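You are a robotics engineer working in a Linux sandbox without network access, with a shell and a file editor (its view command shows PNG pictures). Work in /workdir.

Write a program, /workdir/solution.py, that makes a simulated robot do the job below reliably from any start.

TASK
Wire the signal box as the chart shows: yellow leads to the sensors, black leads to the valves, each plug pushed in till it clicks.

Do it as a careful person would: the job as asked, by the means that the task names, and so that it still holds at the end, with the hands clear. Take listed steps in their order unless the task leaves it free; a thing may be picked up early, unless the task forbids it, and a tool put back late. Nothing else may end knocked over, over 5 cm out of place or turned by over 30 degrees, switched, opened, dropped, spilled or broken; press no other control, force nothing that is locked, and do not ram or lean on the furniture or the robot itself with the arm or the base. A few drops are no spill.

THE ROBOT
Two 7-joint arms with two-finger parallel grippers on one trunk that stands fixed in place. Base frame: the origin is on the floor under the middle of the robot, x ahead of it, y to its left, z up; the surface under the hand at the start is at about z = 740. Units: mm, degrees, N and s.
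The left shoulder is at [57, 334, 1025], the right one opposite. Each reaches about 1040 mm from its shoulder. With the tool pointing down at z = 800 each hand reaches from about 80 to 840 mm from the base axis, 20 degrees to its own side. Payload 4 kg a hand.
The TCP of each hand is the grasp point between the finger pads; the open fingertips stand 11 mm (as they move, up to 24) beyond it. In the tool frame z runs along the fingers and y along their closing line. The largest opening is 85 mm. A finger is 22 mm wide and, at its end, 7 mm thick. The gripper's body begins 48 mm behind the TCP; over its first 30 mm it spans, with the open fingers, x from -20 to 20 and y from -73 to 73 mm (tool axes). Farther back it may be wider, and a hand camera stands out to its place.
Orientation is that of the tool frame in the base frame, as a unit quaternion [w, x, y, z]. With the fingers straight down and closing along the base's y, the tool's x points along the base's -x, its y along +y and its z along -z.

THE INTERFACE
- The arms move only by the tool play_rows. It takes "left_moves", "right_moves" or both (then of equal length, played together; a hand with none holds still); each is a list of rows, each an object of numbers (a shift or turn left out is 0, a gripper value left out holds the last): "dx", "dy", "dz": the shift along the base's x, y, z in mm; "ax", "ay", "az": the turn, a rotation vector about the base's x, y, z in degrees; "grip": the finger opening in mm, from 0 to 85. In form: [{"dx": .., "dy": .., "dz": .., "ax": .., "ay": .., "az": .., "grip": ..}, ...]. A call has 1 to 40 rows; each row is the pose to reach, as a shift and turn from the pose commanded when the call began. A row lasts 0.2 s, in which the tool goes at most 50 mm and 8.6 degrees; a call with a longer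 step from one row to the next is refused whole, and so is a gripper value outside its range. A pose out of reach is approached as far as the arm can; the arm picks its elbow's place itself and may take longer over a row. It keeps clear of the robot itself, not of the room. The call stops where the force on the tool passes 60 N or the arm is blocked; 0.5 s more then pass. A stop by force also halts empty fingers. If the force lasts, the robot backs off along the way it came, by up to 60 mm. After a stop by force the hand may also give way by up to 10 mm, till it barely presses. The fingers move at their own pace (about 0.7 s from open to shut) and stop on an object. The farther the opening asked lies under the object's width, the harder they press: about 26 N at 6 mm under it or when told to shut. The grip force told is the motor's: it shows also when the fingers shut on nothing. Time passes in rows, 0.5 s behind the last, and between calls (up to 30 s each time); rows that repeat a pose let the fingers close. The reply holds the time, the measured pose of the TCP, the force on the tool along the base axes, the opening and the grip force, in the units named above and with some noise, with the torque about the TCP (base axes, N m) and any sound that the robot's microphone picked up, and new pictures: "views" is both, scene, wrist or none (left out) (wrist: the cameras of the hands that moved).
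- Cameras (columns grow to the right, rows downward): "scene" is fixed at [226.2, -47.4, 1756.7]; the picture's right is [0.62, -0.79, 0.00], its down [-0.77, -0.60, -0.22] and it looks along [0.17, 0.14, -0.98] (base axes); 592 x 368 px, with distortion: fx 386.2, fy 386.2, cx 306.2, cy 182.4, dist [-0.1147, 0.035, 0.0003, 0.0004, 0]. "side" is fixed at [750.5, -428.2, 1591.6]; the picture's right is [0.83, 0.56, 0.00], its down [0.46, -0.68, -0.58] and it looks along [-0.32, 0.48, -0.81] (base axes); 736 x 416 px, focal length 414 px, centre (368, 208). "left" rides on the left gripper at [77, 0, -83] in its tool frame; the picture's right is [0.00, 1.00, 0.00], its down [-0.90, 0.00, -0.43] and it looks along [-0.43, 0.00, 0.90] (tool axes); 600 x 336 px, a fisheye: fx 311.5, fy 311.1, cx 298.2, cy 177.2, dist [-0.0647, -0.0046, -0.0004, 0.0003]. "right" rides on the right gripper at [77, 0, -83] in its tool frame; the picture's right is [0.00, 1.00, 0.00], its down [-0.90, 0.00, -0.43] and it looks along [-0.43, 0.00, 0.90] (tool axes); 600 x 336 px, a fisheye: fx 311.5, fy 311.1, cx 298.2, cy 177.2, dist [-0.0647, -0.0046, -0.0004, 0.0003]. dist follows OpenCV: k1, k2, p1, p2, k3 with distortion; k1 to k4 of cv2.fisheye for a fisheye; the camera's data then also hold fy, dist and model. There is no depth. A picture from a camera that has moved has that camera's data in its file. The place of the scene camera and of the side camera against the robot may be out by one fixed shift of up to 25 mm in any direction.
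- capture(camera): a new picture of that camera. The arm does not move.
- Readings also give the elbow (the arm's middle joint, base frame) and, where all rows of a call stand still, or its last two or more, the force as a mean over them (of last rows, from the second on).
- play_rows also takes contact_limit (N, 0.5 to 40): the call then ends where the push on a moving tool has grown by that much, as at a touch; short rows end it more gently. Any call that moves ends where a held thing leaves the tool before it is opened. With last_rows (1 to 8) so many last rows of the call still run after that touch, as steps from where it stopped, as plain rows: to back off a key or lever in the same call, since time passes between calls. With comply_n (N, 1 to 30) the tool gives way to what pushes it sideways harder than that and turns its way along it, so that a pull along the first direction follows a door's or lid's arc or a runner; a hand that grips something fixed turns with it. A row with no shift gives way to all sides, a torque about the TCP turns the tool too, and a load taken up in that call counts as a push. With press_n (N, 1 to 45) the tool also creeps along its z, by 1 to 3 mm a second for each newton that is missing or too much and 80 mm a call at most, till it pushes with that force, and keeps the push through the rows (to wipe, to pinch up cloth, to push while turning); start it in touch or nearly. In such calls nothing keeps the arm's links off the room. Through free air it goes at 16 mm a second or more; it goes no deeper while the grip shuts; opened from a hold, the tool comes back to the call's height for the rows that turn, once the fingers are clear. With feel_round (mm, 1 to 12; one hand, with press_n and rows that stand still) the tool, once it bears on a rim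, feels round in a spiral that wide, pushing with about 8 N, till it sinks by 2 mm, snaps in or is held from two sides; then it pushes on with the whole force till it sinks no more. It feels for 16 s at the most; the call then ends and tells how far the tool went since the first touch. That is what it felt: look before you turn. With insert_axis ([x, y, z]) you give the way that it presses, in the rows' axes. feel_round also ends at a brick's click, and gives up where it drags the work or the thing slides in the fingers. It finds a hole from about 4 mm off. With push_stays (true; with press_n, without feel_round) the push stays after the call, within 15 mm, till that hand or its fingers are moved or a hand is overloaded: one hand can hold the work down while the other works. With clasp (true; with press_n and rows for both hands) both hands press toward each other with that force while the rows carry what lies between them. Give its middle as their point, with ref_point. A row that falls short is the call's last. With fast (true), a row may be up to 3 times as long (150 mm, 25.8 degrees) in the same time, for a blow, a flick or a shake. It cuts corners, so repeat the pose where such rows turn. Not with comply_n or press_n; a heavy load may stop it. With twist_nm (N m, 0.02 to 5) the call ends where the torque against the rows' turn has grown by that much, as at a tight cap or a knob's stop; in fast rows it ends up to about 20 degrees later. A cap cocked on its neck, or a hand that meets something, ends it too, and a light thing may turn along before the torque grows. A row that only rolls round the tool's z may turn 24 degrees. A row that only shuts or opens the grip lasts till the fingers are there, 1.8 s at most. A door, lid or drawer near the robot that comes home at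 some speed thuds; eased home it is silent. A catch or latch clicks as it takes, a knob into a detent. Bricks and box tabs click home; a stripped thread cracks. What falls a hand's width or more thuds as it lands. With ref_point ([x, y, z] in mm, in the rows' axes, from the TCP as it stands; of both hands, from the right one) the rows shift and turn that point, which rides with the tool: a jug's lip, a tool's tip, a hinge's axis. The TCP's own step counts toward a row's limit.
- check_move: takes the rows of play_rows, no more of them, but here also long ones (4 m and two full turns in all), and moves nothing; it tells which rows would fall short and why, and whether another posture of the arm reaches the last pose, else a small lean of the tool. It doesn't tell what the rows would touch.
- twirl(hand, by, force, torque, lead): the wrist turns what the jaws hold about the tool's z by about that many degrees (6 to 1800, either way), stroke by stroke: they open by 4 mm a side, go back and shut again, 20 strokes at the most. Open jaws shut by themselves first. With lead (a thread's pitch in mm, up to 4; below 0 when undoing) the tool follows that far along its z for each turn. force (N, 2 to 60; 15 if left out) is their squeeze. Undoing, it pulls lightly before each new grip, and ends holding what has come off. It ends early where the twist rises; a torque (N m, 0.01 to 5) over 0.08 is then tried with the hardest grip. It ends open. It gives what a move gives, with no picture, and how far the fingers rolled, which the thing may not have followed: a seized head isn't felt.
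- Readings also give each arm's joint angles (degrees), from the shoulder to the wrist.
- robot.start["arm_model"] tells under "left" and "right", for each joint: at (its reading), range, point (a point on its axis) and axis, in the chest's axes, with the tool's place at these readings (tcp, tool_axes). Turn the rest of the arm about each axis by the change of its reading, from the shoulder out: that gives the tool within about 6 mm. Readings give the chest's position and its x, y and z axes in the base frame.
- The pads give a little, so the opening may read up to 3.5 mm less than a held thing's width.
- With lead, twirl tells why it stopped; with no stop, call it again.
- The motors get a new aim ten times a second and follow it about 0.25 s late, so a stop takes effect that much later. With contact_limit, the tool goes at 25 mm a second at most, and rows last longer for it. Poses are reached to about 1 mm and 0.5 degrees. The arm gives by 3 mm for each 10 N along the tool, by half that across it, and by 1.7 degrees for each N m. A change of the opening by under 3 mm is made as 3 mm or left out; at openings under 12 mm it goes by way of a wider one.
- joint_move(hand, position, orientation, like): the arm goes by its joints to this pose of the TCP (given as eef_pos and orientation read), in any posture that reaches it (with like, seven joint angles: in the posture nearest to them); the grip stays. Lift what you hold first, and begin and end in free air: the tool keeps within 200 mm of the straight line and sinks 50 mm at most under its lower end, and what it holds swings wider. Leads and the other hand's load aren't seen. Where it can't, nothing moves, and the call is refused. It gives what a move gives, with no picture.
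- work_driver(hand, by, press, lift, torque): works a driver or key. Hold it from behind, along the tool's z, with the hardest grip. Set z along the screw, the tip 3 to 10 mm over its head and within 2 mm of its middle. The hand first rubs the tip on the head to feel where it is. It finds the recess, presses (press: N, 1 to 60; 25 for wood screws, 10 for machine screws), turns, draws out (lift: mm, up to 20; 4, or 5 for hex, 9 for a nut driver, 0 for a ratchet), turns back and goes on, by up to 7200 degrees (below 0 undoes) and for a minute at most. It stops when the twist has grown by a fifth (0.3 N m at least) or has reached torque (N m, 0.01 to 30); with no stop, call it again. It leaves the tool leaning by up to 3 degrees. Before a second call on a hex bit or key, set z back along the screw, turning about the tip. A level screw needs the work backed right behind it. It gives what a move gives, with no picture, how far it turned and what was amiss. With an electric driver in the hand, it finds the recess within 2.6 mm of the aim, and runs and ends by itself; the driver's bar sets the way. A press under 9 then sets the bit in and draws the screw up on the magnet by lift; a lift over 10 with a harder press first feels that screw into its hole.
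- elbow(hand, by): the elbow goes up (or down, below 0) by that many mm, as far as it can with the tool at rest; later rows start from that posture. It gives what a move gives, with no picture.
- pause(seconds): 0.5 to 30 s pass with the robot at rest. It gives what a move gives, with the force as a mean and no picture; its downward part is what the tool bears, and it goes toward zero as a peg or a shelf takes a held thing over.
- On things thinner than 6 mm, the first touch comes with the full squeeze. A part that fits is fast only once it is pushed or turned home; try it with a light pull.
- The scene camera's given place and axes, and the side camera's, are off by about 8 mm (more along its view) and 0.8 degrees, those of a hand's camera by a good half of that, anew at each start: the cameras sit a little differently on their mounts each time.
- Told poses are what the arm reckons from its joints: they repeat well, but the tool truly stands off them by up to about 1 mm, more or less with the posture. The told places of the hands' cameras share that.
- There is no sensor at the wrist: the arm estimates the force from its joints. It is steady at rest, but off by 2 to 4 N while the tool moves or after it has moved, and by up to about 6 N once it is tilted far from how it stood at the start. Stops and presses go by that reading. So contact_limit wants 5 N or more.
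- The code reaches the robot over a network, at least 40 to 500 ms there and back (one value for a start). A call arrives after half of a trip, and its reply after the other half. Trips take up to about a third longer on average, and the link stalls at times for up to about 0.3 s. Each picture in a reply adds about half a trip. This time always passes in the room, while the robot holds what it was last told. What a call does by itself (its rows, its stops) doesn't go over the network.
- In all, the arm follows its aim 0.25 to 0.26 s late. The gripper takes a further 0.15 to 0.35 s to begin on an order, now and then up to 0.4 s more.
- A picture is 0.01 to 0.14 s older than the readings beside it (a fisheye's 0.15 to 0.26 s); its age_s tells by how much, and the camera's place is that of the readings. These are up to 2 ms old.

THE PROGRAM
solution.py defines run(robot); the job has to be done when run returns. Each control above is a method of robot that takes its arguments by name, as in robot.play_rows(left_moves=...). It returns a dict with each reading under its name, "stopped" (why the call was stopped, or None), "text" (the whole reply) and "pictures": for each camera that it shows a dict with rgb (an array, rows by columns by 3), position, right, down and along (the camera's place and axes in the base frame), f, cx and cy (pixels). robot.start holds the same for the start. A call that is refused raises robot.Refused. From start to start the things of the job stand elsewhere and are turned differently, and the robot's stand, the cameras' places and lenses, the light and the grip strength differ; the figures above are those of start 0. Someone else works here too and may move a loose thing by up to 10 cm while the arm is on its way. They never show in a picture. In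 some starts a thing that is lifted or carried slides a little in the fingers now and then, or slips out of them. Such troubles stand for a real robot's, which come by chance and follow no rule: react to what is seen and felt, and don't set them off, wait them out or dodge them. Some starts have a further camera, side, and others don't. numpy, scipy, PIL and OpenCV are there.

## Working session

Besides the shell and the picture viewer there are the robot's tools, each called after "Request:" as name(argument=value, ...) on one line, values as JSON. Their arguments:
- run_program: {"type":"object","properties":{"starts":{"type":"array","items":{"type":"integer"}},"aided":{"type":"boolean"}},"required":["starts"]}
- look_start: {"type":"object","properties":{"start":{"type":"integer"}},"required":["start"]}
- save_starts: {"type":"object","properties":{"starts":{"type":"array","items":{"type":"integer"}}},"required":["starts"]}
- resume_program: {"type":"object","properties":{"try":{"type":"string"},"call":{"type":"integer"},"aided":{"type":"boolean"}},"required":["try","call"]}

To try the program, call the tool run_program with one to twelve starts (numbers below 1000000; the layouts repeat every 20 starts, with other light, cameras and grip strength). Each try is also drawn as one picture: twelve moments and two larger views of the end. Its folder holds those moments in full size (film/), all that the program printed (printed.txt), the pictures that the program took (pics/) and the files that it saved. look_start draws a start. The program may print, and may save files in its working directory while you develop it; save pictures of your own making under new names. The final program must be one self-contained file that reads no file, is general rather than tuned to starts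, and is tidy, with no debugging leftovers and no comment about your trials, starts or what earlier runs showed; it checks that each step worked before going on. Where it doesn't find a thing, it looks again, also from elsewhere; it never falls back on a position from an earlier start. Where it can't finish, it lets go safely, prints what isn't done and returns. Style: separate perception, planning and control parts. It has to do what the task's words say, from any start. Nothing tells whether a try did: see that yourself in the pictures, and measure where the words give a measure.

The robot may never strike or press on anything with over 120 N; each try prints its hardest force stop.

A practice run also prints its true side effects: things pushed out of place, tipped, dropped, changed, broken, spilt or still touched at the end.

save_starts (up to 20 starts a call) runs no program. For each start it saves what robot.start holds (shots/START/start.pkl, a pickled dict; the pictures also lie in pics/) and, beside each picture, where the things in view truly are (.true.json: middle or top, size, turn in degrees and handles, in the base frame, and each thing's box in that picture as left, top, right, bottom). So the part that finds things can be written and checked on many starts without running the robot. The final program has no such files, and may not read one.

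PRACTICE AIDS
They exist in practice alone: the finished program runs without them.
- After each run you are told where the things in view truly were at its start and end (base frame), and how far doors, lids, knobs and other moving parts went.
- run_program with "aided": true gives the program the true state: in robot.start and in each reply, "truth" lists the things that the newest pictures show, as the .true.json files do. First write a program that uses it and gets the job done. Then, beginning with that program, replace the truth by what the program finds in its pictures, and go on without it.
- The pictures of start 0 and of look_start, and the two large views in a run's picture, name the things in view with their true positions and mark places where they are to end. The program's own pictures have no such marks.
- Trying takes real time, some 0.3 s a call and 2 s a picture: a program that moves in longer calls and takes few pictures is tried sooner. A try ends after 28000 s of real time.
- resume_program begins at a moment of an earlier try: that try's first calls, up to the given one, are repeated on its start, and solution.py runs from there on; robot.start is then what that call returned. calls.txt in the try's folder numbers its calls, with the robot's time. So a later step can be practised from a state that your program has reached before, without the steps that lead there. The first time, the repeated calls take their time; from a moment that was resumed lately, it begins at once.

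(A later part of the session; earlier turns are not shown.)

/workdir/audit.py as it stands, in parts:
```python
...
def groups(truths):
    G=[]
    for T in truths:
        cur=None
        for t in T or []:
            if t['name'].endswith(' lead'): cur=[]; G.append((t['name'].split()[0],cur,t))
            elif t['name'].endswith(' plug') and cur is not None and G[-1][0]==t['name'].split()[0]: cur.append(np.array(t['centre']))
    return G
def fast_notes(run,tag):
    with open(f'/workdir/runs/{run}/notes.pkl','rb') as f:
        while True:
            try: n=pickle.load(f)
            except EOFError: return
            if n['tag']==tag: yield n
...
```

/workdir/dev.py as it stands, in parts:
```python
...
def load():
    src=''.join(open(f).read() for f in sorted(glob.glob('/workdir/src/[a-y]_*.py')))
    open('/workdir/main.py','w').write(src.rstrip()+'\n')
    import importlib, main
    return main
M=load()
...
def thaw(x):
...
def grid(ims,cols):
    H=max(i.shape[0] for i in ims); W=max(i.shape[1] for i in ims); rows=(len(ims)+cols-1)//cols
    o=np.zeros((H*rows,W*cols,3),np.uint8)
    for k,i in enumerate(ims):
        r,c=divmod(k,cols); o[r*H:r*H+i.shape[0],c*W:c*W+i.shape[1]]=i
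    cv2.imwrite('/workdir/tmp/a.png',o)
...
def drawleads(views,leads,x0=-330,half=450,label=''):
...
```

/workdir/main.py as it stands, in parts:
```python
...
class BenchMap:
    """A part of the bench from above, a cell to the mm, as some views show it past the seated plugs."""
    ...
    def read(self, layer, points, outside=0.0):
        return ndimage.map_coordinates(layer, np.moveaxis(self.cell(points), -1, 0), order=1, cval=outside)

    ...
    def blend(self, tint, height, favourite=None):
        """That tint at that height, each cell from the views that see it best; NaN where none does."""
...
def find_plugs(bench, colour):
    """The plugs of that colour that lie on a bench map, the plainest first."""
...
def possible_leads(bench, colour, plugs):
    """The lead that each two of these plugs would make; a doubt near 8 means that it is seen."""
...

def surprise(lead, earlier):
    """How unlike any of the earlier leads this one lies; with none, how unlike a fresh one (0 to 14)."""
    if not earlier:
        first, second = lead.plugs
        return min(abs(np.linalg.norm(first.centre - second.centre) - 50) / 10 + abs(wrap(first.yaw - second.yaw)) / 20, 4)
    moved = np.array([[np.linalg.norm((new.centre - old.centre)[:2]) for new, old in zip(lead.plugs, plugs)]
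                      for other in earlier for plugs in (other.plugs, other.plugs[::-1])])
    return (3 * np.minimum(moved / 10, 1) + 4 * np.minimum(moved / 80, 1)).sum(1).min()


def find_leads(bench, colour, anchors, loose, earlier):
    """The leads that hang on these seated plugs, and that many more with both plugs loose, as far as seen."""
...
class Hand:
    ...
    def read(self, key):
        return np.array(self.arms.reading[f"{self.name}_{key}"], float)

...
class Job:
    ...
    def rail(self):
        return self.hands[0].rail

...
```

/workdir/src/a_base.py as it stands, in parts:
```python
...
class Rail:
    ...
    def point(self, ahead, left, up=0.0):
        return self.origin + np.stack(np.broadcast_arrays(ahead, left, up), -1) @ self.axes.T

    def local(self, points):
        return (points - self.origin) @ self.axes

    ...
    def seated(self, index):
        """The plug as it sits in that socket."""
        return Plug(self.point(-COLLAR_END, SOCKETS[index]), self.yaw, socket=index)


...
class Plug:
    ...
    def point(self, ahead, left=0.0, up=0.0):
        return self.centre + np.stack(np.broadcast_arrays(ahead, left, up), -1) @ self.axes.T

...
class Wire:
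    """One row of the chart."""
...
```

```bash
cd /workdir && cat src/f_ctrl.py
```

```text
# =============================================================================
# Control
# =============================================================================

class Trouble(Exception):
    """A step did not work out."""


class Blocked(Trouble):
    """There is no good way to take a plug where it lies."""


class Arms:
    """Moves the hands from pose to pose, and keeps the robot's last reading and what it has heard."""

    def __init__(self, robot):
        self.robot, self.reading, self.heard = robot, robot.start, ""

    def call(self, control, **arguments):
        try:
            self.reading = getattr(self.robot, control)(**arguments)
        except self.robot.Refused as refusal:
            raise Trouble(f"the robot refuses a move: {refusal}") from refusal
        self.heard += str(self.reading.get("heard") or "")

    def play(self, paths, grip=None, step=40.0, rest=2, **options):
        """Takes each hand through its poses, then rests for some rows; tells whether nothing stopped it."""
        tracks = {hand: hand.track(poses, step) for hand, poses in paths.items()}
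        length = max(map(len, tracks.values())) + rest
        for first in range(0, length, 40):
            last = min(first + 40, length)
            parts = {hand: [track[min(index, len(track) - 1)] for index in range(first, last)]
                     for hand, track in tracks.items()}
            moves = {f"{hand.name}_moves": [hand.row(pose, grip) for pose in part] for hand, part in parts.items()}
            self.call("play_rows", **moves, **(options if last == length else {**options, "views": "none"}))
            for hand, part in parts.items():
                hand.aim = hand.pose if self.reading["stopped"] else part[-1]
            if self.reading["stopped"]:
                return False
        return True

    def look(self, goals):
        """Opens these hands, takes them to their poses and gives their views."""
        paths = {hand: hand.over(hand.reach.eased(goal), BENCH_Z + 105) for hand, goal in goals.items()}
        if not self.play(paths, WIDE_OPEN, views="wrist"):
            raise Trouble(f"a hand is stopped on its way: {self.reading['stopped']}")
        for hand in goals:
            hand.aim = hand.pose
        return [hand.view() for hand in goals]


class Hand:
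    """One arm with its gripper and its camera, and what it does with plugs and cables."""
    GIVE = np.array([0.5, 0.12, 0.25])      # mm that the hand yields to each N, in the rail's axes
    SAG = 0.09                              # mm that a held pin sinks for each N of a level push
    POSTURE = [-70, 35, -90, 85, 35, 90, 160]       # joint angles, with the elbow out

    def __init__(self, arms, name):
        self.arms, self.name = arms, name
        self.reach = Reach(arms.reading, name)
        self.aim, self.rail = self.pose, None
        picture = arms.reading["pictures"][name]
        axes = np.array([picture[key] for key in ("right", "down", "along")])
        self.mount = np.r_[0.0, 0.0, 0.0, axes @ (picture["position"] - self.aim.tcp)]

    def read(self, key):
        return np.array(self.arms.reading[f"{self.name}_{key}"], float)

    @property
    def pose(self):
        return Pose(self.read("eef_pos"), Rotation.from_quat(np.roll(self.read("orientation"), -1)).as_matrix())

    @property
    def opening(self):
        return float(self.read("width"))

    def view(self):
        return View(self.arms.reading["pictures"][self.name], self.pose, self.opening, self.mount, self.rail)

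    def track(self, poses, step):
        """The poses of the rows that lead through these poses."""
        track = [self.aim]
        for goal in poses:
            start = track[-1]
            turn = Rotation.from_matrix(goal.tool @ start.tool.T).as_rotvec(degrees=True)
            count = int(max(np.linalg.norm(goal.tcp - start.tcp) / step, np.linalg.norm(turn) / 7)) + 1
            track += [Pose(start.tcp + (goal.tcp - start.tcp) * part,
                           Rotation.from_rotvec(turn * part, degrees=True).as_matrix() @ start.tool)
                      for part in np.arange(1, count + 1) / count]
        return track[1:]

    def row(self, pose, grip):
        turn = Rotation.from_matrix(pose.tool @ self.aim.tool.T).as_rotvec(degrees=True)
        row = dict(zip(("dx", "dy", "dz", "ax", "ay", "az"), map(float, [*(pose.tcp - self.aim.tcp), *turn])))
        return row if grip is None else {**row, "grip": float(grip)}

    def over(self, goal, height):
        """A path to a pose that crosses at no less than that height."""
        return [pose.shifted(UP * (height - pose.tcp[2])) for pose in (self.aim, goal) if pose.tcp[2] < height] + [goal]

    def play(self, *poses, **options):
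        return self.arms.play({self: poses}, **options)

    def go(self, *poses, **options):
        """Like play, through free air: makes sure that the hand arrives."""
        for path in (poses, poses[-1:]):
            if not self.play(*path, **options):
                raise Trouble(f"the {self.name} hand is stopped on its way: {self.arms.reading['stopped']}")
            self.aim = self.pose
            if np.linalg.norm(self.aim.tcp - poses[-1].tcp) < 3:
                return
        raise Trouble(f"the {self.name} hand does not get where it is sent")

    def park(self):
        goal = Pose(np.array([420.0, 480.0 * self.reach.side, 1080.0]), tool_frame())
        if np.linalg.norm(self.aim.tcp - goal.tcp) > 5:
            self.play(*self.over(goal, BENCH_Z + 105))
            self.aim = self.pose

    def straighten(self):
        """Brings an arm whose shoulder or wrist is wound the other way round into its usual posture, if it can."""
        angles = self.read("joint angles")
        if angles[1] < -10 or angles[6] < -110:
            log("STRAIGHTEN", self.name, angles)
            self.park()
            with contextlib.suppress(Trouble):
                self.arms.call("joint_move", hand=self.name, position=self.read("eef_pos").tolist(),
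                               orientation=self.read("orientation").tolist(), like=self.POSTURE)
            log(self.read("joint angles"))
            self.aim = self.pose

    def viewpoint(self, ahead, left, up, yaw=0.0, pitch=0.0, roll=0.0):
        """A pose given in the rail's axes for the left hand; the right hand's is its mirror image."""
        side = self.reach.side
        return Pose(self.rail.point(ahead, side * left, up), tool_frame(self.rail.yaw + side * yaw, pitch, side * roll))

    def look_at(self, thing, places):
        """Close views of a thing on the bench, from these places in its own axes."""
        yaw, foot, views = self.reach.nearest_yaw(thing.yaw), np.r_[thing.centre[:2], self.rail.bench], []
        for ahead, left, pitch in places:
            views += self.arms.look({self: Pose(foot + frame(yaw) @ [ahead, left, 110], tool_frame(yaw, pitch))})
        return views

    def grip(self, grasp, widths, leeway):
        """Brings the fingers down to within leeway and shuts them; what they hold must lie between these widths."""
        self.go(grasp.way[0].shifted(70 * UP), grip=grasp.opening, rest=5 if grasp.opening > 12 else 9)
        self.play(grasp.way[0].shifted(38 * UP), step=16, rest=0)
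        self.play(*grasp.way, step=3, contact_limit=8)
        log("down", self.pose.tcp - grasp.way[-1].tcp, self.read("wrist_force"), self.opening)
        if (self.pose.tcp - grasp.way[-1].tcp)[2] > leeway:
            self.let_go(grasp.opening)
            raise Trouble("something is under the fingers")
        if grasp.way[-1] is not grasp.pose:
            self.play(self.aim, grip=COMB_OPENING, rest=4)
            self.play(grasp.pose, step=3, contact_limit=8)
            log("combed", self.pose.tcp - grasp.pose.tcp, self.read("wrist_force"))
        self.play(self.aim, grip=0, rest=6)
        log("width", self.opening, self.read("grip_force"))
        if not widths[0] < self.opening < widths[1]:
            self.let_go(max(grasp.opening, self.opening + 8))
            raise Trouble("the fingers do not shut on the right thing")

    def let_go(self, opening):
        """Opens the fingers that far, and draws them up clear of everything, wider still lest a cable jams in them."""
        self.play(self.aim, grip=opening, rest=5)
        self.play(self.aim.shifted(16 * UP), step=8, rest=0)
        self.play(self.aim.shifted(UP * (self.rail.bench + 125 - self.aim.tcp[2])), grip=opening + 12, step=10)
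        self.aim = self.pose

    def take(self, grasp):
        """Grips a plug by its barrel and draws it out by the way the fingers came; gives the hold that came of it."""
        self.grip(grasp, (12.2, 13.5), leeway=3.4)
        centre = (grasp.pose.place(grasp.hold.centre) - self.pose.tcp) @ self.pose.tool
        self.play(*(self.aim.shifted(shift) for shift in way_out(self.rail, grasp)), step=8, rest=0)
        return Hold(centre * [1, 0, 1], grasp.hold.pitch)

    def carry(self, goal):
        """Takes a held plug over the seated ones to a pose."""
        height = self.rail.origin[2] + fingertip(2 * BARREL_RADIUS) + 17
        self.go(*(pose.shifted(UP * (height - pose.tcp[2])) for pose in (self.aim, goal)), goal, step=18)

    def press(self, home, offset):
        """Aims a held plug that far off its home pose, in the rail's axes; gives the force on the hand in them."""
        if not self.play(home.shifted(self.rail.axes @ offset), step=2.5) or self.opening < 11:
            raise Trouble("the plug has left the fingers")
        return self.read("mean force") @ self.rail.axes

    def push_in(self, home):
        """Pushes a held plug that stands before its socket to its home pose; tells whether it clicked.

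        The hand follows the hole's side forces, so that the plug does not cant. If the pin misses the hole,
        it tries higher and lower.
        """
        ahead, since = self.rail.axes[:, 0], len(self.arms.heard)

        def clicked():
            return self.arms.heard.rfind("snap", since) > self.arms.heard.rfind("pop", since)

        def short():
            return (home.tcp - self.pose.tcp) @ ahead

        for entry in (0, 2.5, -2.5, 5, -5):
            idle = self.press(home, (-13, 0, entry))
            offset, wanted, wiggles = np.array([-3.0, 0, entry + 0.4]), 19.0, [1.3, -2.6, 3.9, -5.2]
            force = self.press(home, offset) - idle
            while not clicked() and offset[0] < 18 and short() > -6:
                missing = wanted + force[0]
                if missing > 3:
                    offset += self.GIVE * [min(missing, 14), *force[1:]] + UP * self.SAG * missing * (force[0] < -4)
                elif wiggles and short() < 6.5:      # the pin jams in the hole
                    offset, wanted = offset + UP * wiggles.pop(0), wanted + 0.8
                else:
                    break
                force = self.press(home, offset) - idle
            log("push", entry, "offset", offset, "short", short(), "force", force, 4 - len(wiggles), self.arms.heard[since:])
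            if clicked():
                self.play(self.aim.shifted(ahead * ((self.pose.tcp - self.aim.tcp) @ ahead)), step=2.5, rest=1)
                return True
            canted = short() < 4.5
            self.press(home, (-20, *offset[1:]))
            if canted:
                break
        return False

    def plug_in(self, hold, socket, rest):
        """Pushes the plug that was just taken into a socket; if it will not click, lays it where rest() says."""
        home = hold.pose(self.rail.seated(socket), choose_roll(self.reach, self.rail, hold, socket)[1])
        try:
            self.carry(home.shifted(-22 * self.rail.axes[:, 0]))
            if not self.push_in(home):
                laid = hold.pose(rest())
                self.carry(laid.shifted(24 * UP))
                self.play(laid, step=3, contact_limit=6)
                raise Trouble("the plug does not click")
        finally:
            self.let_go(22)

    def pull(self, grasp, end):
        """Grips a pin or a piece of cable, lifts it a little and pulls it to another place."""
        self.grip(grasp, (1.5, 5.8), leeway=2.5)
        try:
            self.go(self.aim.shifted(PULL_HEIGHT * UP), end.shifted(PULL_HEIGHT * UP), end.shifted(3 * UP), step=7)
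        finally:
            self.let_go(17)


class Setbacks:
    """The steps since the last click: how many, which plugs they were for, and where they pulled."""

    def __init__(self):
        self.count, self.plugs, self.pulls = 0, [], []

    def failures(self, point):
        return sum(np.linalg.norm((point - plug.centre)[:2]) < 10 for plug in self.plugs)

    def pulled(self, point):
        return any(np.linalg.norm((point - piece.centre)[:2]) < 10 for piece in self.pulls)


class Job:
    """Wires the box, one plug at a time."""
    MOST_STEPS = 70
    MOST_SETBACKS = 16      # in a row

    # Where the hands look from: ahead, left, up, yaw, pitch, roll, as Hand.viewpoint takes them.
    SOCKET_VIEWS = ((-70, 250, 58, 0, 25, 0), (-50, 250, 38, 0, 12, -20), (-50, 150, 33, 25, 8, 0),
                    (-60, 150, 88, 0, 45, 0), (-70, 60, 58, -25, 25, 0), (-50, 60, 38, 0, 15, -20),
                    (-35, 120, 18, 0, 15, 0))
    LABEL_VIEWS = ((-25, 60, 100, 0, 20, 0), (-25, 255, 100, 0, 20, 0))
    CHART_VIEWS = ((-20, 0, 258, 0, 47, 0), (-40, 30, 230, 0, 55, 0), (-60, -20, 270, 0, 42, 0))
    # Views of a thing on the bench, and of what lies behind it: ahead, left, pitch.
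    CLOSE_VIEWS, REAR_VIEWS = ((0, 55, 8), (25, 0, -8), (0, -55, 8)), ((-90, -40, -25), (-90, 40, -25))
    # Rows of views along the rail: ahead, up, pitch.
    NEAR_ROW, FAR_ROW, SOCKET_ROW = (-117, 158, -15), (-237, 158, -15), (-15, 70, 5)

    def __init__(self, robot):
        self.arms = Arms(robot)
        self.hands = [Hand(self.arms, name) for name in HANDS]
        self.reaches = [hand.reach for hand in self.hands]
        self.wires, self.leads, self.setbacks, self.pops_seen_to = [], [], Setbacks(), 0
        self.served, self.seated = set(), set()     # sockets that a plug was brought to, and that it clicked into

    @property
    def rail(self):
        return self.hands[0].rail

    def alone(self, hand):
        """Gets the other hand out of that one's way."""
        self.hands[hand is self.hands[0]].park()
        return hand

    def find_rail(self):
        views = [hand.view() for hand in self.hands]
        for ahead, out in ((430, 200), (520, 280), (400, 140), (None, None)):
            rail, match = locate_rail(views)
            log("rail", match)
            if match > 0.45:
                return rail
            if ahead:
                views = self.arms.look({hand: Pose(np.array([ahead, out * hand.reach.side, 1080.0]), tool_frame())
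                                        for hand in self.hands})
        raise Trouble("the sockets are not found")

    def calibrate(self, hand):
        """Fits the hand's camera and its idea of the rail to the sockets; gives its views of their labels."""
        for back in (0, 12, -8):
            views = [self.arms.look({hand: hand.viewpoint(ahead - back, *rest)})[0]
                     for ahead, *rest in self.SOCKET_VIEWS + self.LABEL_VIEWS]
            rail, mount, agreeing = calibrate(views, hand.rail, hand.mount)
            log(hand.name, agreeing, rail.origin, rail.yaw)
            if agreeing >= 30:
                hand.rail, hand.mount = rail, mount
                return views[len(self.SOCKET_VIEWS):]
        raise Trouble(f"the {hand.name} camera does not make out the sockets")

    def prepare(self):
        """Finds the rail, calibrates both cameras on it and reads the chart."""
        rail, labels, readings = self.find_rail(), [], []
        for hand in self.hands:
            hand.straighten()
            hand.rail = rail
            labels += self.calibrate(self.alone(hand))
            rail = hand.rail
        for place, hand in itertools.product(self.CHART_VIEWS, self.hands[::-1]):
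            readings.append(read_chart(self.arms.look({self.alone(hand): hand.viewpoint(*place)})[0], labels))
            self.wires, margin = max(readings, key=lambda reading: reading[1])
            log([wire.sockets for wire in self.wires], margin)
            if margin > 0.15:
                break
        if not self.wires:
            raise Trouble("the chart cannot be read")

    def look_along(self, ahead, up, pitch):
        """Four views in a row before the rail, from other places after each setback."""
        aside = (0, 25, -20)[self.setbacks.count % 3]
        return [view for outs in ((290, 95), (95, 290))
                for view in self.arms.look({hand: hand.viewpoint(ahead, out + aside * hand.reach.side, up, pitch=pitch)
                                            for hand, out in zip(self.hands, outs)})]

    def survey(self):
        """Finds the unfinished leads, looking from more places while one is missing or in doubt."""
        views, found, unsure = [], {}, list(COLOURS)
        for row, most_doubt in ((self.NEAR_ROW, 12), (self.FAR_ROW, 18), (self.SOCKET_ROW, 18)):
            views += self.look_along(*row)
            for colour in unsure[:]:
                taken = [self.seated & set(wire.sockets) for wire in self.wires if wire.colour == colour]
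                anchors, loose = [self.rail.seated(*sockets) for sockets in taken if len(sockets) == 1], taken.count(set())
                earlier = [lead for lead in self.leads if lead.colour == colour]
                found[colour] = find_leads(BenchMap(views, self.seated), colour, anchors, loose, earlier)
                if sum(lead.doubt < most_doubt for lead in found[colour]) == len(anchors) + loose:
                    unsure.remove(colour)
            if not unsure:
                break
        self.leads = sum(found.values(), [])
        log("survey", len(views), unsure, [round(float(lead.doubt), 1) for lead in self.leads])
        note("survey", views=views, leads=self.leads, seated=self.seated)

    def inspect(self):
        """Looks which sockets hold their plugs; gives the gaps of those that are not home."""
        self.pops_seen_to = self.arms.heard.count("pop")
        views = self.look_along(*self.SOCKET_ROW)
        note("inspect", views=views, seated=self.seated)
        gaps = {socket: seating(views, wire.colour, socket)
                for wire in self.wires for socket in self.served & set(wire.sockets)}
        log("gaps", gaps)
        self.served = {socket for socket, gap in gaps.items() if gap is not None}
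        self.seated = {socket for socket in self.seated & self.served if gaps[socket] < 2.5}
        return {socket: gaps[socket] for socket in self.served - self.seated}

    def handier(self, point, cost):
        """The hand for which something at a point costs less, the other one being parked; and that cost."""
        costs = {hand: min(cost(hand), 5 * HOPELESS) for hand in self.hands}
        hand = min(costs, key=lambda hand: costs[hand] - hand.reach.side * point[1] / 500)
        return self.alone(hand), costs[hand]

    def pull_free(self, step):
        """Pulls a plug by its cable or its pin to where it can be taken."""
        colour, cable = step.lead.colour, step.lead.cable_from(step.plug)
        piece = Plug(cable[10], bearing(cable[2] - cable[18]))
        hand, _ = self.handier(piece.centre, lambda hand: hand.reach.strain(
            hand.rail, bench_hold(CABLE_RADIUS, 5).pose(piece), max(CABLE_OPENINGS)))
        views = hand.look_at(step.plug, self.CLOSE_VIEWS)
        plug = find_again(BenchMap(views, self.seated, step.plug.centre, 80), colour, step.plug)
        plug = plug or replace(step.plug, score=0.0)
        bench = BenchMap(views + hand.look_at(step.plug, self.REAR_VIEWS), self.seated, piece.centre, 210)
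        cable, doubts = follow_cable(bench, colour, cable, plug)
        clutter = Clutter(bench, plug, cable)
        grips = [(piece, grasp) for piece, grasp in pulling_grips(hand.reach, hand.rail, clutter, plug, cable, doubts)
                 if not self.setbacks.pulled(piece.centre)]
        cost, pull = choose_pull(hand.reach, self.reaches, hand.rail, clutter, grips, plug, step.socket)
        note("tug", views=bench.views, colour=colour, plug=plug, seated=self.seated,
             lead=step.lead.cable_from(step.plug), socket=step.socket, hand=hand.name)
        if cost > HOPELESS * (2 + self.setbacks.count / 2):
            raise Trouble("the plug cannot be pulled anywhere")
        piece, grasp, end = pull
        log("TUG", hand.name, cost, grasp.cost, ((piece.centre - plug.centre) @ plug.axes)[:2], hand.rail.local(grasp.pose.tcp)[:2], "to", hand.rail.local(end.tcp)[:2])
        self.setbacks.pulls.append(piece)
        hand.pull(grasp, end)

    def put_in(self, step):
        """Takes the plug of a step with the handier hand, and pushes it in."""
        colour = step.lead.colour
        hand, cost = self.handier(step.plug.centre, lambda hand: effort(hand.reach, hand.rail, step.plug, step.socket))
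        log("STEP", colour, self.rail.local(step.plug.centre)[:2], step.plug.yaw, "to", step.socket, hand.name, cost)
        if cost > 2 * HOPELESS:
            raise Blocked("no hand can bring the plug to its socket from there")
        bench = BenchMap(hand.look_at(step.plug, self.CLOSE_VIEWS), self.seated, step.plug.centre, 110)
        plug = find_again(bench, colour, step.plug)
        note("close", views=bench.views, colour=colour, guess=step.plug, seen=plug, seated=self.seated,
             lead=step.lead.cable_from(step.plug), socket=step.socket, hand=hand.name)
        if plug is None:
            raise Trouble("the plug is not where it was seen")
        cable, doubts = follow_cable(bench, colour, step.lead.cable_from(step.plug), plug)
        clutter = Clutter(bench, plug, cable)
        grasp = choose_grasp(hand.reach, hand.rail, clutter, plug, cable, doubts, step.socket)
        if grasp.hold: log("grasp", grasp.cost, grasp.opening, grasp.hold.centre[0], grasp.hold.pitch, "from", ((grasp.way[0].tcp - grasp.pose.tcp) @ plug.axes)[:2], "score", plug.score, plug.centre[2] - hand.rail.bench, plug.pitch)
        if grasp.cost > HOPELESS * (0.85 + self.setbacks.count / 6):
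            raise Blocked("there is no room for the fingers")
        hold = hand.take(grasp)
        self.served.add(step.socket)
        hand.plug_in(hold, step.socket,
                     lambda: choose_rest(hand.reach, self.reaches, hand.rail, clutter, plug, hold, step.socket))
        self.seated.add(step.socket)
        log("SEATED", step.socket)

    def push_home(self, socket, gap):
        """Takes a plug that stands out of its socket, and pushes it in anew."""
        hand, _ = self.handier(self.rail.socket(socket), lambda hand: regrasp(hand.reach, hand.rail, socket, gap).cost)
        log("AGAIN", socket, gap, hand.name)
        rest = Plug(hand.rail.seated(socket).point(-40, 0, BARREL_RADIUS + 6 - SOCKET_HEIGHT), hand.rail.yaw)
        hand.plug_in(hand.take(regrasp(hand.reach, hand.rail, socket, gap)), socket, lambda: rest)
        self.seated.add(socket)

    def work_on(self, step):
        """Puts a plug in, or pulls it free if it cannot be taken or that has just failed."""
        failures = self.setbacks.failures(step.plug.centre)
        self.setbacks.plugs.append(step.plug)
        if failures % 2:
            log("AFTER FAILURE", step.lead.colour, self.rail.local(step.plug.centre)[:2], step.plug.yaw, "to", step.socket)
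            return self.pull_free(step)
        try:
            self.put_in(step)
        except Blocked as why:
            log("BLOCKED", why)
            self.pull_free(step)

    def take_step(self):
        """Does the next thing that there is to do; tells whether all is found done."""
        for hand in self.hands:
            hand.straighten()
        popped = self.arms.heard.count("pop") > self.pops_seen_to
        if popped or self.served > self.seated or len(self.seated) == len(SOCKETS):
            gaps = self.inspect()
            if len(self.seated) == len(SOCKETS):
                return True
            if gaps:
                self.push_home(*min(gaps.items()))
                return False
        self.survey()
        step = choose_step(self.reaches, self.rail, self.wires, self.leads, self.seated, self.setbacks.failures)
        if step is None:
            raise Trouble("the other leads are not found")
        self.work_on(step)
        return False

    def wire_up(self):
        for _ in range(self.MOST_STEPS):
            before, last_trouble = set(self.seated), None
            try:
                if self.take_step():
                    return
            except Trouble as trouble:
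                log("TROUBLE", trouble)
                last_trouble = trouble
            self.setbacks.count += 1
            if self.seated - before:
                self.setbacks = Setbacks()
            elif self.setbacks.count > self.MOST_SETBACKS:
                break
        raise last_trouble or Trouble("too many steps have gone wrong")

    def do(self):
        try:
            self.prepare()
            self.wire_up()
        except Trouble as trouble:
            print(f"Giving up: {trouble}.")
        for hand in self.hands:
            hand.park()
        empty = sorted(set(range(len(SOCKETS))) - self.seated)
        if empty:
            print("Not done: no plug is home in these sockets, counted from the left:", [index + 1 for index in empty])
        else:
            print("All leads are wired as the chart shows.")


def run(robot):
    Job(robot).do()
```

```bash
cd /workdir && cat src/z_dev.py dev.py sv.py audit.py; ls runs | tail -30
```

```text
# ---- development only ----
import pickle, traceback, os
_LOG = []; _CALLS = []; _NOTES = []
def _fmt(x):
    if isinstance(x, np.ndarray): return "[" + " ".join("%.1f" % v for v in x.ravel()) + "]"
    if isinstance(x, (float, np.floating)): return "%.2f" % x
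    return str(x)
def log(*a): _LOG.append("%3d " % len(_CALLS) + " ".join(map(_fmt, a))); open("log.txt", "a").write(_LOG[-1] + "\n")
def _plain(x):
    if isinstance(x, View):
        return dict(kind="View", png=cv2.imencode(".png", x.rgb.astype(np.uint8))[1], focal=x.focal, middle=x.middle, lens=x.lens, told_axes=x.told_axes,
                    pose=_plain(x.pose), opening=x.opening, axes=x.axes, position=x.position, rail=_plain(x.rail))
    if hasattr(x, "__dataclass_fields__"): return dict(kind=type(x).__name__, **{k: _plain(getattr(x, k)) for k in x.__dataclass_fields__})
    if isinstance(x, dict): return {k: _plain(v) for k, v in x.items()}
    if isinstance(x, (list, tuple)): return type(x)(_plain(v) for v in x)
    return x
def note(tag, **k):
    with open("notes.pkl", "ab") as f: pickle.dump(dict(tag=tag, call=len(_CALLS), truths=[c.get("truth") for c in _CALLS[-4:]], **_plain(k)), f)
class _Rec:
    def __init__(s, r): s.r = r; s.start = r.start; s.Refused = r.Refused
    def __getattr__(s, n):
        def f(**k):
            out = getattr(s.r, n)(**k)
            _CALLS.append({a: b for a, b in out.items() if a not in ("pictures", "arm_model")}); _CALLS[-1]["args"] = k
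            if out.get("stopped"): log("stopped", out["stopped"])
            if out.get("heard") and str(out["heard"]) != "snap": log("HEARD", out["heard"])
            return out
        return f
_run = run
def run(robot):
    try: _run(_Rec(robot))
    except Exception: log(traceback.format_exc()); print(traceback.format_exc()[-600:])
    pickle.dump(_CALLS, open("calls.pkl", "wb"))
    print("time", _CALLS[-1].get("time"), "snaps", sum("SEATED" in l for l in _LOG), "blocked", sum("BLOCKED" in l for l in _LOG), "pops", sum("HEARD" in l for l in _LOG), "troubles", sum("TROUBLE" in l for l in _LOG))
import sys, glob, types, pickle, numpy as np, cv2
def load():
    src=''.join(open(f).read() for f in sorted(glob.glob('/workdir/src/[a-y]_*.py')))
    open('/workdir/main.py','w').write(src.rstrip()+'\n')
    import importlib, main
    return main
M=load()
from scipy.spatial.transform import Rotation as Rot
def qR(q): return Rot.from_quat([q[1],q[2],q[3],q[0]]).as_matrix()
def mount0(start,h):
    p=start['pictures'][h]; A=np.array([p['right'],p['down'],p['along']])
    return np.array([0,0,0,*(A@(np.array(p['position'])-start[h+'_eef_pos']))])
def dataset(s):
    d=pickle.load(open(f'/workdir/runs/006_start{s}/data.pkl','rb')); st=pickle.load(open(f'/workdir/shots/{s}/start.pkl','rb'))
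    m={h:mount0(st,h) for h in M.HANDS}
    rail,sc=M.locate_rail([M.View(st['pictures'][h],np.array(st[h+'_eef_pos']),qR(st[h+'_orientation']),85,m[h]) for h in M.HANDS])
    V=[M.View(x['pic'],np.array(x['pos']),qR(x['quat']),85,m[x['hand']]) for x in d['data']]
    rails={}
    for h in M.HANDS:
        r,mm,n=M.calibrate([v for v,x in zip(V,d['data']) if x['hand']==h and x['tag'] in('cal','label')],rail,m[h])
        rails[h]=r
        for v,x in zip(V,d['data']):
            if x['hand']==h: v.place(mm,r)
        print(s,h,round(float(sc),2),n,np.round(r.origin,2),round(r.yaw,2),np.round(np.degrees(mm[:3]),2),np.round(mm[3:]-m[h][3:],2))
    return V,rails,d['data']
def draw(views,plugs,paths=(),extra=None):
    ims={c:M.BenchMap(views,c,6.5) for c in M.COLOURS}
    y,k=ims['yellow'].tint,ims['black'].tint
    im=np.dstack([255*(1-np.maximum(y,k)),255*(1-k)-40*y*(1-k),255*(1-k)-20*y*(1-k)]); im[~ims['yellow'].seen]=200
    im=im.astype(np.uint8); b=ims['yellow']
    for p in plugs:
        a,t=b.cell(p.point(np.array([0,35.])))[:,::-1].astype(int)
        cv2.line(im,tuple(a),tuple(t),(0,0,255),1); cv2.putText(im,'%.2f'%p.score,tuple(a+[8,0]),0,.4,(255,0,0),1)
    for i,q in enumerate(paths):
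        cv2.polylines(im,[q[:,::-1].round().astype(np.int32)],False,[(0,0,255),(0,160,0),(255,0,0),(255,0,255)][i%4],1)
    return im
def thaw(x):
    if isinstance(x,dict):
        k=x.get('kind'); d={a:thaw(b) for a,b in x.items() if a!='kind'}
        if k=='View':
            v=M.View.__new__(M.View); v.__dict__.update(d); v.rgb=cv2.imdecode(d['png'],1).astype(np.float32); return v
        if k: return getattr(M,k)(**{a:b for a,b in d.items() if a in getattr(M,k).__dataclass_fields__})
        return d
    if isinstance(x,(list,tuple)): return type(x)(thaw(v) for v in x)
    return x
def notes(run,tag=None,calls=None):
    with open(f'/workdir/runs/{run}/notes.pkl','rb') as f:
        while True:
            try: n=pickle.load(f)
            except EOFError: return
            if (tag is None or n['tag'] in tag) and (calls is None or n['call'] in calls):
                t=n.pop('truths'); n=thaw(n); n['truths']=t; yield n
def calls(run): return pickle.load(open(f'/workdir/runs/{run}/calls.pkl','rb'))
def topview(views,x0=-330,half=400,h=6.5):
    a,l=np.meshgrid(np.arange(10,x0,-1.),np.arange(half,-half,-1.),indexing='ij'); tot=0;W=1e-12
    for v in views:
        P=v.rail.point(a,l,h-42); r=v.position-P; w=(200*r[...,2]/(r**2).sum(-1))**16*v.sample(v.sharp,P)
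        tot=tot+w[...,None]*v.sample(v.balanced,P); W=W+w
    return np.clip(tot/W[...,None]*[185,150,110],0,255)[...,::-1].astype(np.uint8).copy()
def grid(ims,cols):
    H=max(i.shape[0] for i in ims); W=max(i.shape[1] for i in ims); rows=(len(ims)+cols-1)//cols
    o=np.zeros((H*rows,W*cols,3),np.uint8)
    for k,i in enumerate(ims):
        r,c=divmod(k,cols); o[r*H:r*H+i.shape[0],c*W:c*W+i.shape[1]]=i
    cv2.imwrite('/workdir/tmp/a.png',o)
def true_plug(truths,near,maxd=15):
    best=None
    for T in truths[::-1]:
        for t in T or []:
            if 'plug' in t['name']:
                d=np.linalg.norm(np.array(t['centre'])-near)
                if d<maxd and (best is None or d<best[0]-1e-9): best=(d,t)
        if best: return best[1]
def crop(v,p,S=3.0,hw=45,hh=62,model=True,gamma=.7,more=()):
    c=v.project(p.centre).round().astype(int); x0,y0=c[0]-hw,c[1]-hh
    im=cv2.getRectSubPix(v.rgb,(2*hw+1,2*hh+1),(float(c[0]),float(c[1])))[...,::-1]
    im=cv2.resize(255*(im/255)**gamma,None,fx=S,fy=S,interpolation=cv2.INTER_CUBIC).clip(0,255).astype(np.uint8)
    for q,col in ([(p,(0,0,255))] if model else [])+list(more):
        t=np.linspace(0,2*np.pi,17)
        for s,r in((26.5,1.75),(17.5,6),(11.5,6.5),(-11.5,6.5),(-21.5,3)):
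            for u in (v.project(q.point(s,r*np.cos(t),r*np.sin(t)))-[x0,y0]+.5)*S-.5: cv2.circle(im,tuple(u.round().astype(int)),1,col,-1)
    return im[::-1,::-1].copy()
def drawleads(views,leads,x0=-330,half=450,label=''):
    im=topview(views,x0,half); r=views[0].rail
    def px(P): q=r.local(P); return np.stack([half-q[...,1],10-q[...,0]],-1).round().astype(np.int32)
    for i,l in enumerate(leads):
        col=[(0,0,255),(0,160,0),(255,0,0),(255,0,255),(255,255,0),(0,100,255),(255,255,255)][i%7]
        for u in px(l.cable)[::2]: cv2.circle(im,tuple(u.tolist()),1,col,-1)
        for p in l.plugs:
            a,b=px(p.point(np.array([0,30.]))); cv2.line(im,tuple(a.tolist()),tuple(b.tolist()),col,1)
        cv2.putText(im,'%.0f'%l.doubt,tuple(px(l.cable[len(l.cable)//2]).tolist()),0,.45,col,1)
    cv2.putText(im,label,(3,im.shape[0]-5),0,.5,(0,0,0),1)
    return im
from dev import *
# sv.py cols run:call,call[:centre] ...   (top views of surveys with the leads found)
ims=[]
for a in sys.argv[2:]:
  run,cs,*rest=a.split(':'); cs=range(*map(int,cs.split('-'))) if '-' in cs else [int(c) for c in cs.split(',')]
  for n in notes(run,['survey'],cs):
    im=drawleads(n['views'][:8],n['leads'],-360,450)
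    if rest: mid=int(rest[0]); im=im[:,max(450-mid-250,0):450-mid+250].copy()
    cv2.putText(im,run.split('start')[1]+':%d'%n['call'],(3,im.shape[0]-5),0,.5,(0,255,255),1); ims.append(im)
grid(ims,int(sys.argv[1]))
from dev import *
# audit.py run ... : survey leads against the truth
def groups(truths):
    G=[]
    for T in truths:
        cur=None
        for t in T or []:
            if t['name'].endswith(' lead'): cur=[]; G.append((t['name'].split()[0],cur,t))
            elif t['name'].endswith(' plug') and cur is not None and G[-1][0]==t['name'].split()[0]: cur.append(np.array(t['centre']))
    return G
def fast_notes(run,tag):
    with open(f'/workdir/runs/{run}/notes.pkl','rb') as f:
        while True:
            try: n=pickle.load(f)
            except EOFError: return
            if n['tag']==tag: yield n
if __name__=='__main__':
  good=[]; 
  for r in sys.argv[1:]:
    for n in fast_notes(r,'survey'):
        nv=len(n['views']); rail=thaw(n['views'][0]['rail']); leads=thaw(n['leads']); G=groups(n['truths'][-(nv//2):] if nv<=8 else n['truths'])
        for l in leads:
            hit=[[i for i,(c,P,t) in enumerate(G) if c==l.colour and any(np.linalg.norm((p.point(2.5)-q)[:2])<9 for q in P)] for p in l.plugs]
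            both=set(hit[0])&set(hit[1]); full=[i for h in hit for i in h if len(G[i][1])==2]
            sc=[round(float(p.score),2) for p in l.plugs if p.socket is None]
            if both: good+= [(s,l.doubt,l.colour) for s in sc]
            elif full or not all(hit): print(r[4:],n['call'],nv,l.colour,'WRONG' if full else 'unmatched','doubt %.1f'%l.doubt,sc,[(p.socket,*rail.local(p.centre)[:2].round().astype(int).tolist(),len(h)) for p,h in zip(l.plugs,hit)])
  for c in M.COLOURS:
    a=np.array([g[:2] for g in good if g[2]==c]); print(c,len(a),'score pct',np.percentile(a[:,0],[0,1,3,10,25,50]).round(2),'doubt',np.percentile(a[:,1],[50,75,90,97,99,100]).round(1))
006_start4
006_start9
007_start0
008_start0
008_start4
008_start9
009_start0
010_start0
010_start1
010_start2
011_start0
012_start0
012_start9
013_start1
013_start3
013_start4
013_start5
014_start4
015_start22
015_start24
015_start25
015_start26
015_start27
015_start28
015_start30
015_start31
015_start32
015_start33
015_start34
015_start35
```

```bash
cd /workdir && cat > t23.py <<'EOF'
# show the candidates of find_leads in one survey
from dev import *
from audit import fast_notes
W=[M.Wire('yellow',s) for s in((0,5),(1,7),(2,4),(3,6))]+[M.Wire('black',s) for s in((9,11),(10,12),(8,13))]
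r,c,col=sys.argv[1].split(':'); c=int(c); prev=[]
for n in fast_notes(r,'survey'):
    old=thaw(n['leads'])
    if n['call']==c:
        V=thaw(n['views']); rail=V[0].rail; S=n['seated']
        taken=[S&set(w.sockets) for w in W if w.colour==col]
        anchors=[rail.seated(*t) for t in taken if len(t)==1]; loose=taken.count(set())
        b=M.BenchMap(V,S); P=anchors+M.find_plugs(b,col)[:len(anchors)+2*loose+2]
        for i,p in enumerate(P): print(i,p.socket,rail.local(p.centre)[:2].round(),round(float(p.yaw)),round(float(p.score),2))
        earlier=[l for l in prev if l.colour==col]
        for l in M.possible_leads(b,col,P):
            if l.doubt<22: print([P.index(p) for p in l.plugs],round(float(l.doubt),1),'surprise',round(float(M.surprise(l,earlier)),1))
        L=M.find_leads(b,col,anchors,loose,earlier)
        mid=int(sys.argv[2]); ims=[]
        for ls in ([],L):
            im=drawleads(V[:8],ls,-360,450); ims.append(cv2.resize(im[:,max(450-mid-200,0):450-mid+200],None,fx=1.7,fy=1.7))
        grid(ims,2); break
    prev=old
EOF
python t23.py 015_start24:134:black -250
```

```text
0 12 [ -18. -250.] 0 1.0
1 None [-100.  -47.] 48 1.59
2 None [-175. -311.] -30 1.5
3 None [-155. -279.] -30 1.37
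4 None [-126. -262.] 6 1.15
5 None [-317. -234.] -174 1.06
6 None [-211. -242.] -24 1.03
7 None [-249. -507.] -156 1.01
[0, 1] 5.9 surprise 10.5
[0, 5] 18.9 surprise 14.0
[0, 6] 20.3 surprise 12.8
[3, 2] 8.4 surprise 4.1
[4, 2] 12.4 surprise 5.1
[4, 3] 9.1 surprise 9.6
[3, 6] 19.6 surprise 10.6
[4, 6] 14.3 surprise 11.6
```

View /workdir/tmp/a.png

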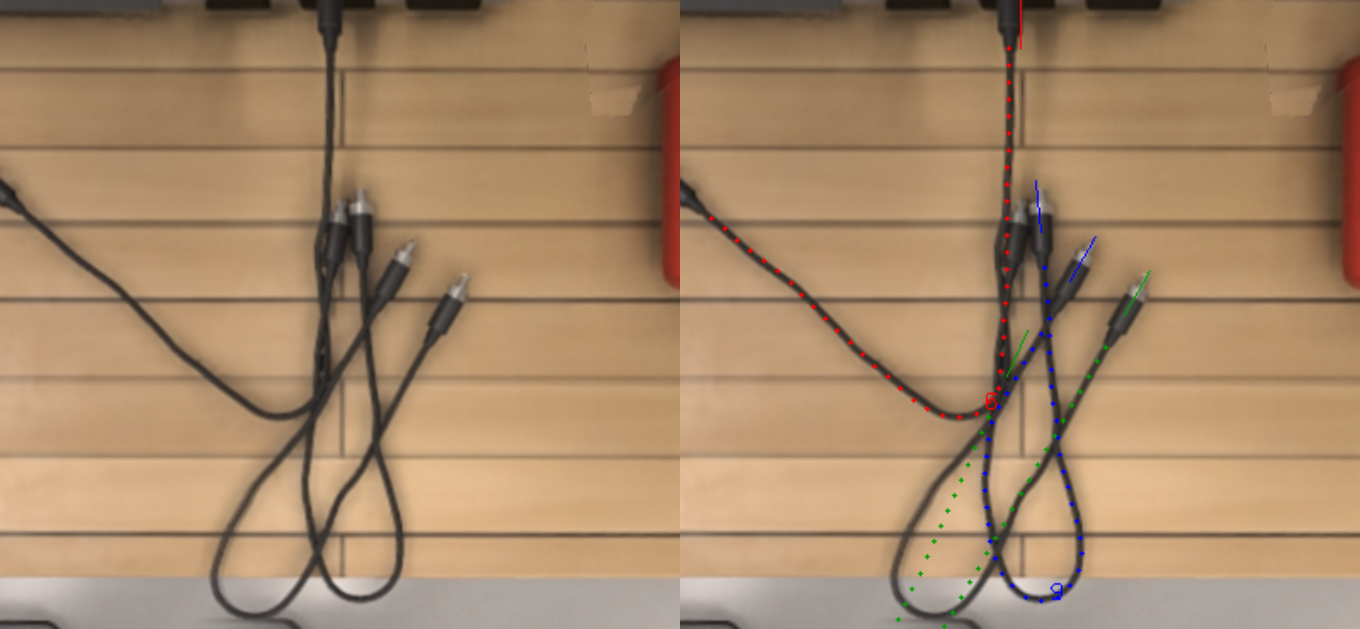

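```bash
cd /workdir && sed -i 's/\[:len(anchors)+2\*loose+2\]/[:len(anchors)+2*loose+int(sys.argv[3])]/' t23.py && python t23.py 015_start24:134:black -250 9
```

```text
0 12 [ -18. -250.] 0 1.0
1 None [-100.  -47.] 48 1.59
2 None [-175. -311.] -30 1.5
3 None [-155. -279.] -30 1.37
4 None [-126. -262.] 6 1.15
5 None [-317. -234.] -174 1.06
6 None [-211. -242.] -24 1.03
7 None [-249. -507.] -156 1.01
8 None [-234. -274.] -12 0.89
9 None [-247. -228.] 156 0.85
10 None [-133. -246.] -12 0.82
11 None [-192. -263.] 168 0.82
[0, 1] 5.9 surprise 10.5
[0, 5] 18.9 surprise 14.0
[0, 6] 20.3 surprise 12.8
[0, 8] 10.5 surprise 13.5
[3, 2] 8.4 surprise 4.1
[4, 2] 12.4 surprise 5.1
[2, 10] 9.4 surprise 5.0
[2, 11] 16.7 surprise 5.0
[4, 3] 9.1 surprise 9.6
[3, 6] 19.6 surprise 10.6
[3, 10] 11.9 surprise 9.5
[3, 11] 18.5 surprise 9.2
[4, 6] 14.3 surprise 11.6
[4, 8] 17.4 surprise 11.2
[4, 9] 21.2 surprise 11.7
[4, 10] 7.5 surprise 11.1
[4, 11] 16.9 surprise 10.2
[6, 10] 17.7 surprise 11.1
[10, 8] 20.8 surprise 11.1
[10, 11] 19.9 surprise 10.1
```

```bash
cd /workdir && nproc && free -g | head -2 && cat > t24.py <<'EOF'
# dump the candidates (plugs with zone means, possible leads) of all surveys of a run
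from dev import *
from audit import fast_notes, groups
cv2.setNumThreads(1)
W=[M.Wire('yellow',s) for s in((0,5),(1,7),(2,4),(3,6))]+[M.Wire('black',s) for s in((9,11),(10,12),(8,13))]
r=sys.argv[1]; prev=[]; out=[]
for n in fast_notes(r,'survey'):
    old=thaw(n['leads']); V=thaw(n['views']); rail=V[0].rail; S=n['seated']; nv=len(V)
    G=groups(n['truths'][-(nv//2):] if nv<=8 else n['truths'])
    b=M.BenchMap(V,S)
    for col in M.COLOURS:
        taken=[S&set(w.sockets) for w in W if w.colour==col]
        anchors=[rail.seated(*t) for t in taken if len(t)==1]; loose=taken.count(set())
        if not anchors and not loose: continue
        P=M.find_plugs(b,col)[:len(anchors)+2*loose+9]
        lay=np.nan_to_num([b.blend(t,6.5) for t in(col,'metal')])
        a,l=np.mgrid[-40:41,-18:19].astype(float)
        patches=[np.array([b.read(x,p.point(a,l)) for x in lay]).astype(np.float16) for p in P]
        out.append(dict(run=r,call=n['call'],nv=nv,colour=col,anchors=anchors,loose=loose,plugs=P,patches=patches,rail=rail,
            leads=M.possible_leads(b,col,anchors+P),earlier=[x for x in prev if x.colour==col],old=[x for x in old if x.colour==col],
            truth=[g[1] for g in G if g[0]==col]))
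    prev=old
pickle.dump(out,open(f'tmp/cand_{r}.pkl','wb'))
EOF
time (ls runs | grep ^015 | OMP_NUM_THREADS=1 xargs -P 4 -n1 python t24.py) 2>&1 | tail -5; ls -la tmp/cand*
```

```text
2
               total        used        free      shared  buff/cache   available
Mem:               3           0           3           0           0           3
Still running in the background as job /tmp/bash_jobs.1000/047b537fedc4 (pid 5509).
```

```bash
cd /workdir && cat /tmp/bash_jobs.1000/047b537fedc4/stdout | tail -20; cat > t25.py <<'EOF'
from dev import *
import glob
D=[d for f in sorted(glob.glob('tmp/cand_015*.pkl')) for d in pickle.load(open(f,'rb'))]
X=[];Y=[];info=[]
for d in D:
    T=[q for g in d['truth'] for q in g]
    good=[p for l in d['old'] if l.doubt<14 for p in l.plugs if p.socket is None]
    full=len(good)==len(d['anchors'])+2*d['loose']
    for i,(p,pa) in enumerate(zip(d['plugs'],d['patches'])):
        real=any(np.linalg.norm((p.point(2.5)-q)[:2])<7 for q in T) or any(np.linalg.norm((p.centre-q.centre)[:2])<4 for q in good)
        if real or full:
            X.append(pa); Y.append(real); info.append((d['run'][-2:],d['call'],d['colour'],i,len(d['anchors'])+2*d['loose'],p.score,*d['rail'].local(p.centre)[:2].round()))
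X=np.array(X,np.float32);Y=np.array(Y); pickle.dump((X,Y,info),open('tmp/patches.pkl','wb'))
S=np.array([i[5] for i in info]); C=np.array([i[2] for i in info])
for c in M.COLOURS:
    m=C==c; print(c,'real',(Y&m).sum(),np.percentile(S[Y&m],[0,1,3,10,50]).round(2),'phantom',(~Y&m).sum(),np.percentile(S[~Y&m],[50,90,97,99,100]).round(2))
for i,y in zip(info,Y):
    if y and i[3]>=i[4]: print(i)
EOF
python t25.py
```

```text
2
               total        used        free      shared  buff/cache   available
Mem:               3           0           3           0           0           3
-rw-r--r-- 1 agent agent 3442328 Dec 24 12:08 tmp/cand_015_start22.pkl
-rw-r--r-- 1 agent agent 4973763 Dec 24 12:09 tmp/cand_015_start24.pkl
-rw-r--r-- 1 agent agent 3505359 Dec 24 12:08 tmp/cand_015_start25.pkl
-rw-r--r-- 1 agent agent 3456827 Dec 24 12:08 tmp/cand_015_start26.pkl
-rw-r--r-- 1 agent agent 3328069 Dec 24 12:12 tmp/cand_015_start27.pkl
-rw-r--r-- 1 agent agent 3150748 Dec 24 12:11 tmp/cand_015_start28.pkl
-rw-r--r-- 1 agent agent 3227712 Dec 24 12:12 tmp/cand_015_start30.pkl
-rw-r--r-- 1 agent agent 3718718 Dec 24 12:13 tmp/cand_015_start31.pkl
-rw-r--r-- 1 agent agent 3108787 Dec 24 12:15 tmp/cand_015_start32.pkl
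-rw-r--r-- 1 agent agent 4242766 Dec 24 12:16 tmp/cand_015_start33.pkl
-rw-r--r-- 1 agent agent 3683278 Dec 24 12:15 tmp/cand_015_start34.pkl
-rw-r--r-- 1 agent agent 3488840 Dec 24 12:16 tmp/cand_015_start35.pkl
yellow real 842 [0.95 1.05 1.14 1.23 1.5 ] phantom 276 [0.8  0.9  0.92 0.95 1.05]
black real 611 [0.75 0.87 1.05 1.24 1.5 ] phantom 386 [0.86 0.97 1.03 1.06 1.1 ]
('24', 155, 'black', 5, 4, np.float32(0.94650424), np.float64(-134.0), np.float64(-244.0))
('33', 155, 'black', 4, 4, np.float32(0.8878308), np.float64(-129.0), np.float64(-228.0))
('33', 155, 'black', 5, 4, np.float32(0.81678313), np.float64(-13.0), np.float64(-78.0))
('33', 161, 'black', 4, 4, np.float32(0.86046463), np.float64(-129.0), np.float64(-228.0))
('33', 161, 'black', 5, 4, np.float32(0.84023005), np.float64(-12.0), np.float64(-78.0))
('33', 178, 'black', 4, 4, np.float32(0.86552703), np.float64(-12.0), np.float64(-77.0))
('33', 205, 'black', 3, 3, np.float32(0.84905314), np.float64(-11.0), np.float64(-78.0))
('33', 269, 'black', 2, 2, np.float32(0.90847236), np.float64(-146.0), np.float64(-256.0))
('33', 308, 'black', 2, 2, np.float32(0.8161249), np.float64(-142.0), np.float64(-261.0))
('35', 65, 'black', 5, 4, np.float32(0.7528716), np.float64(-29.0), np.float64(-127.0))
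```

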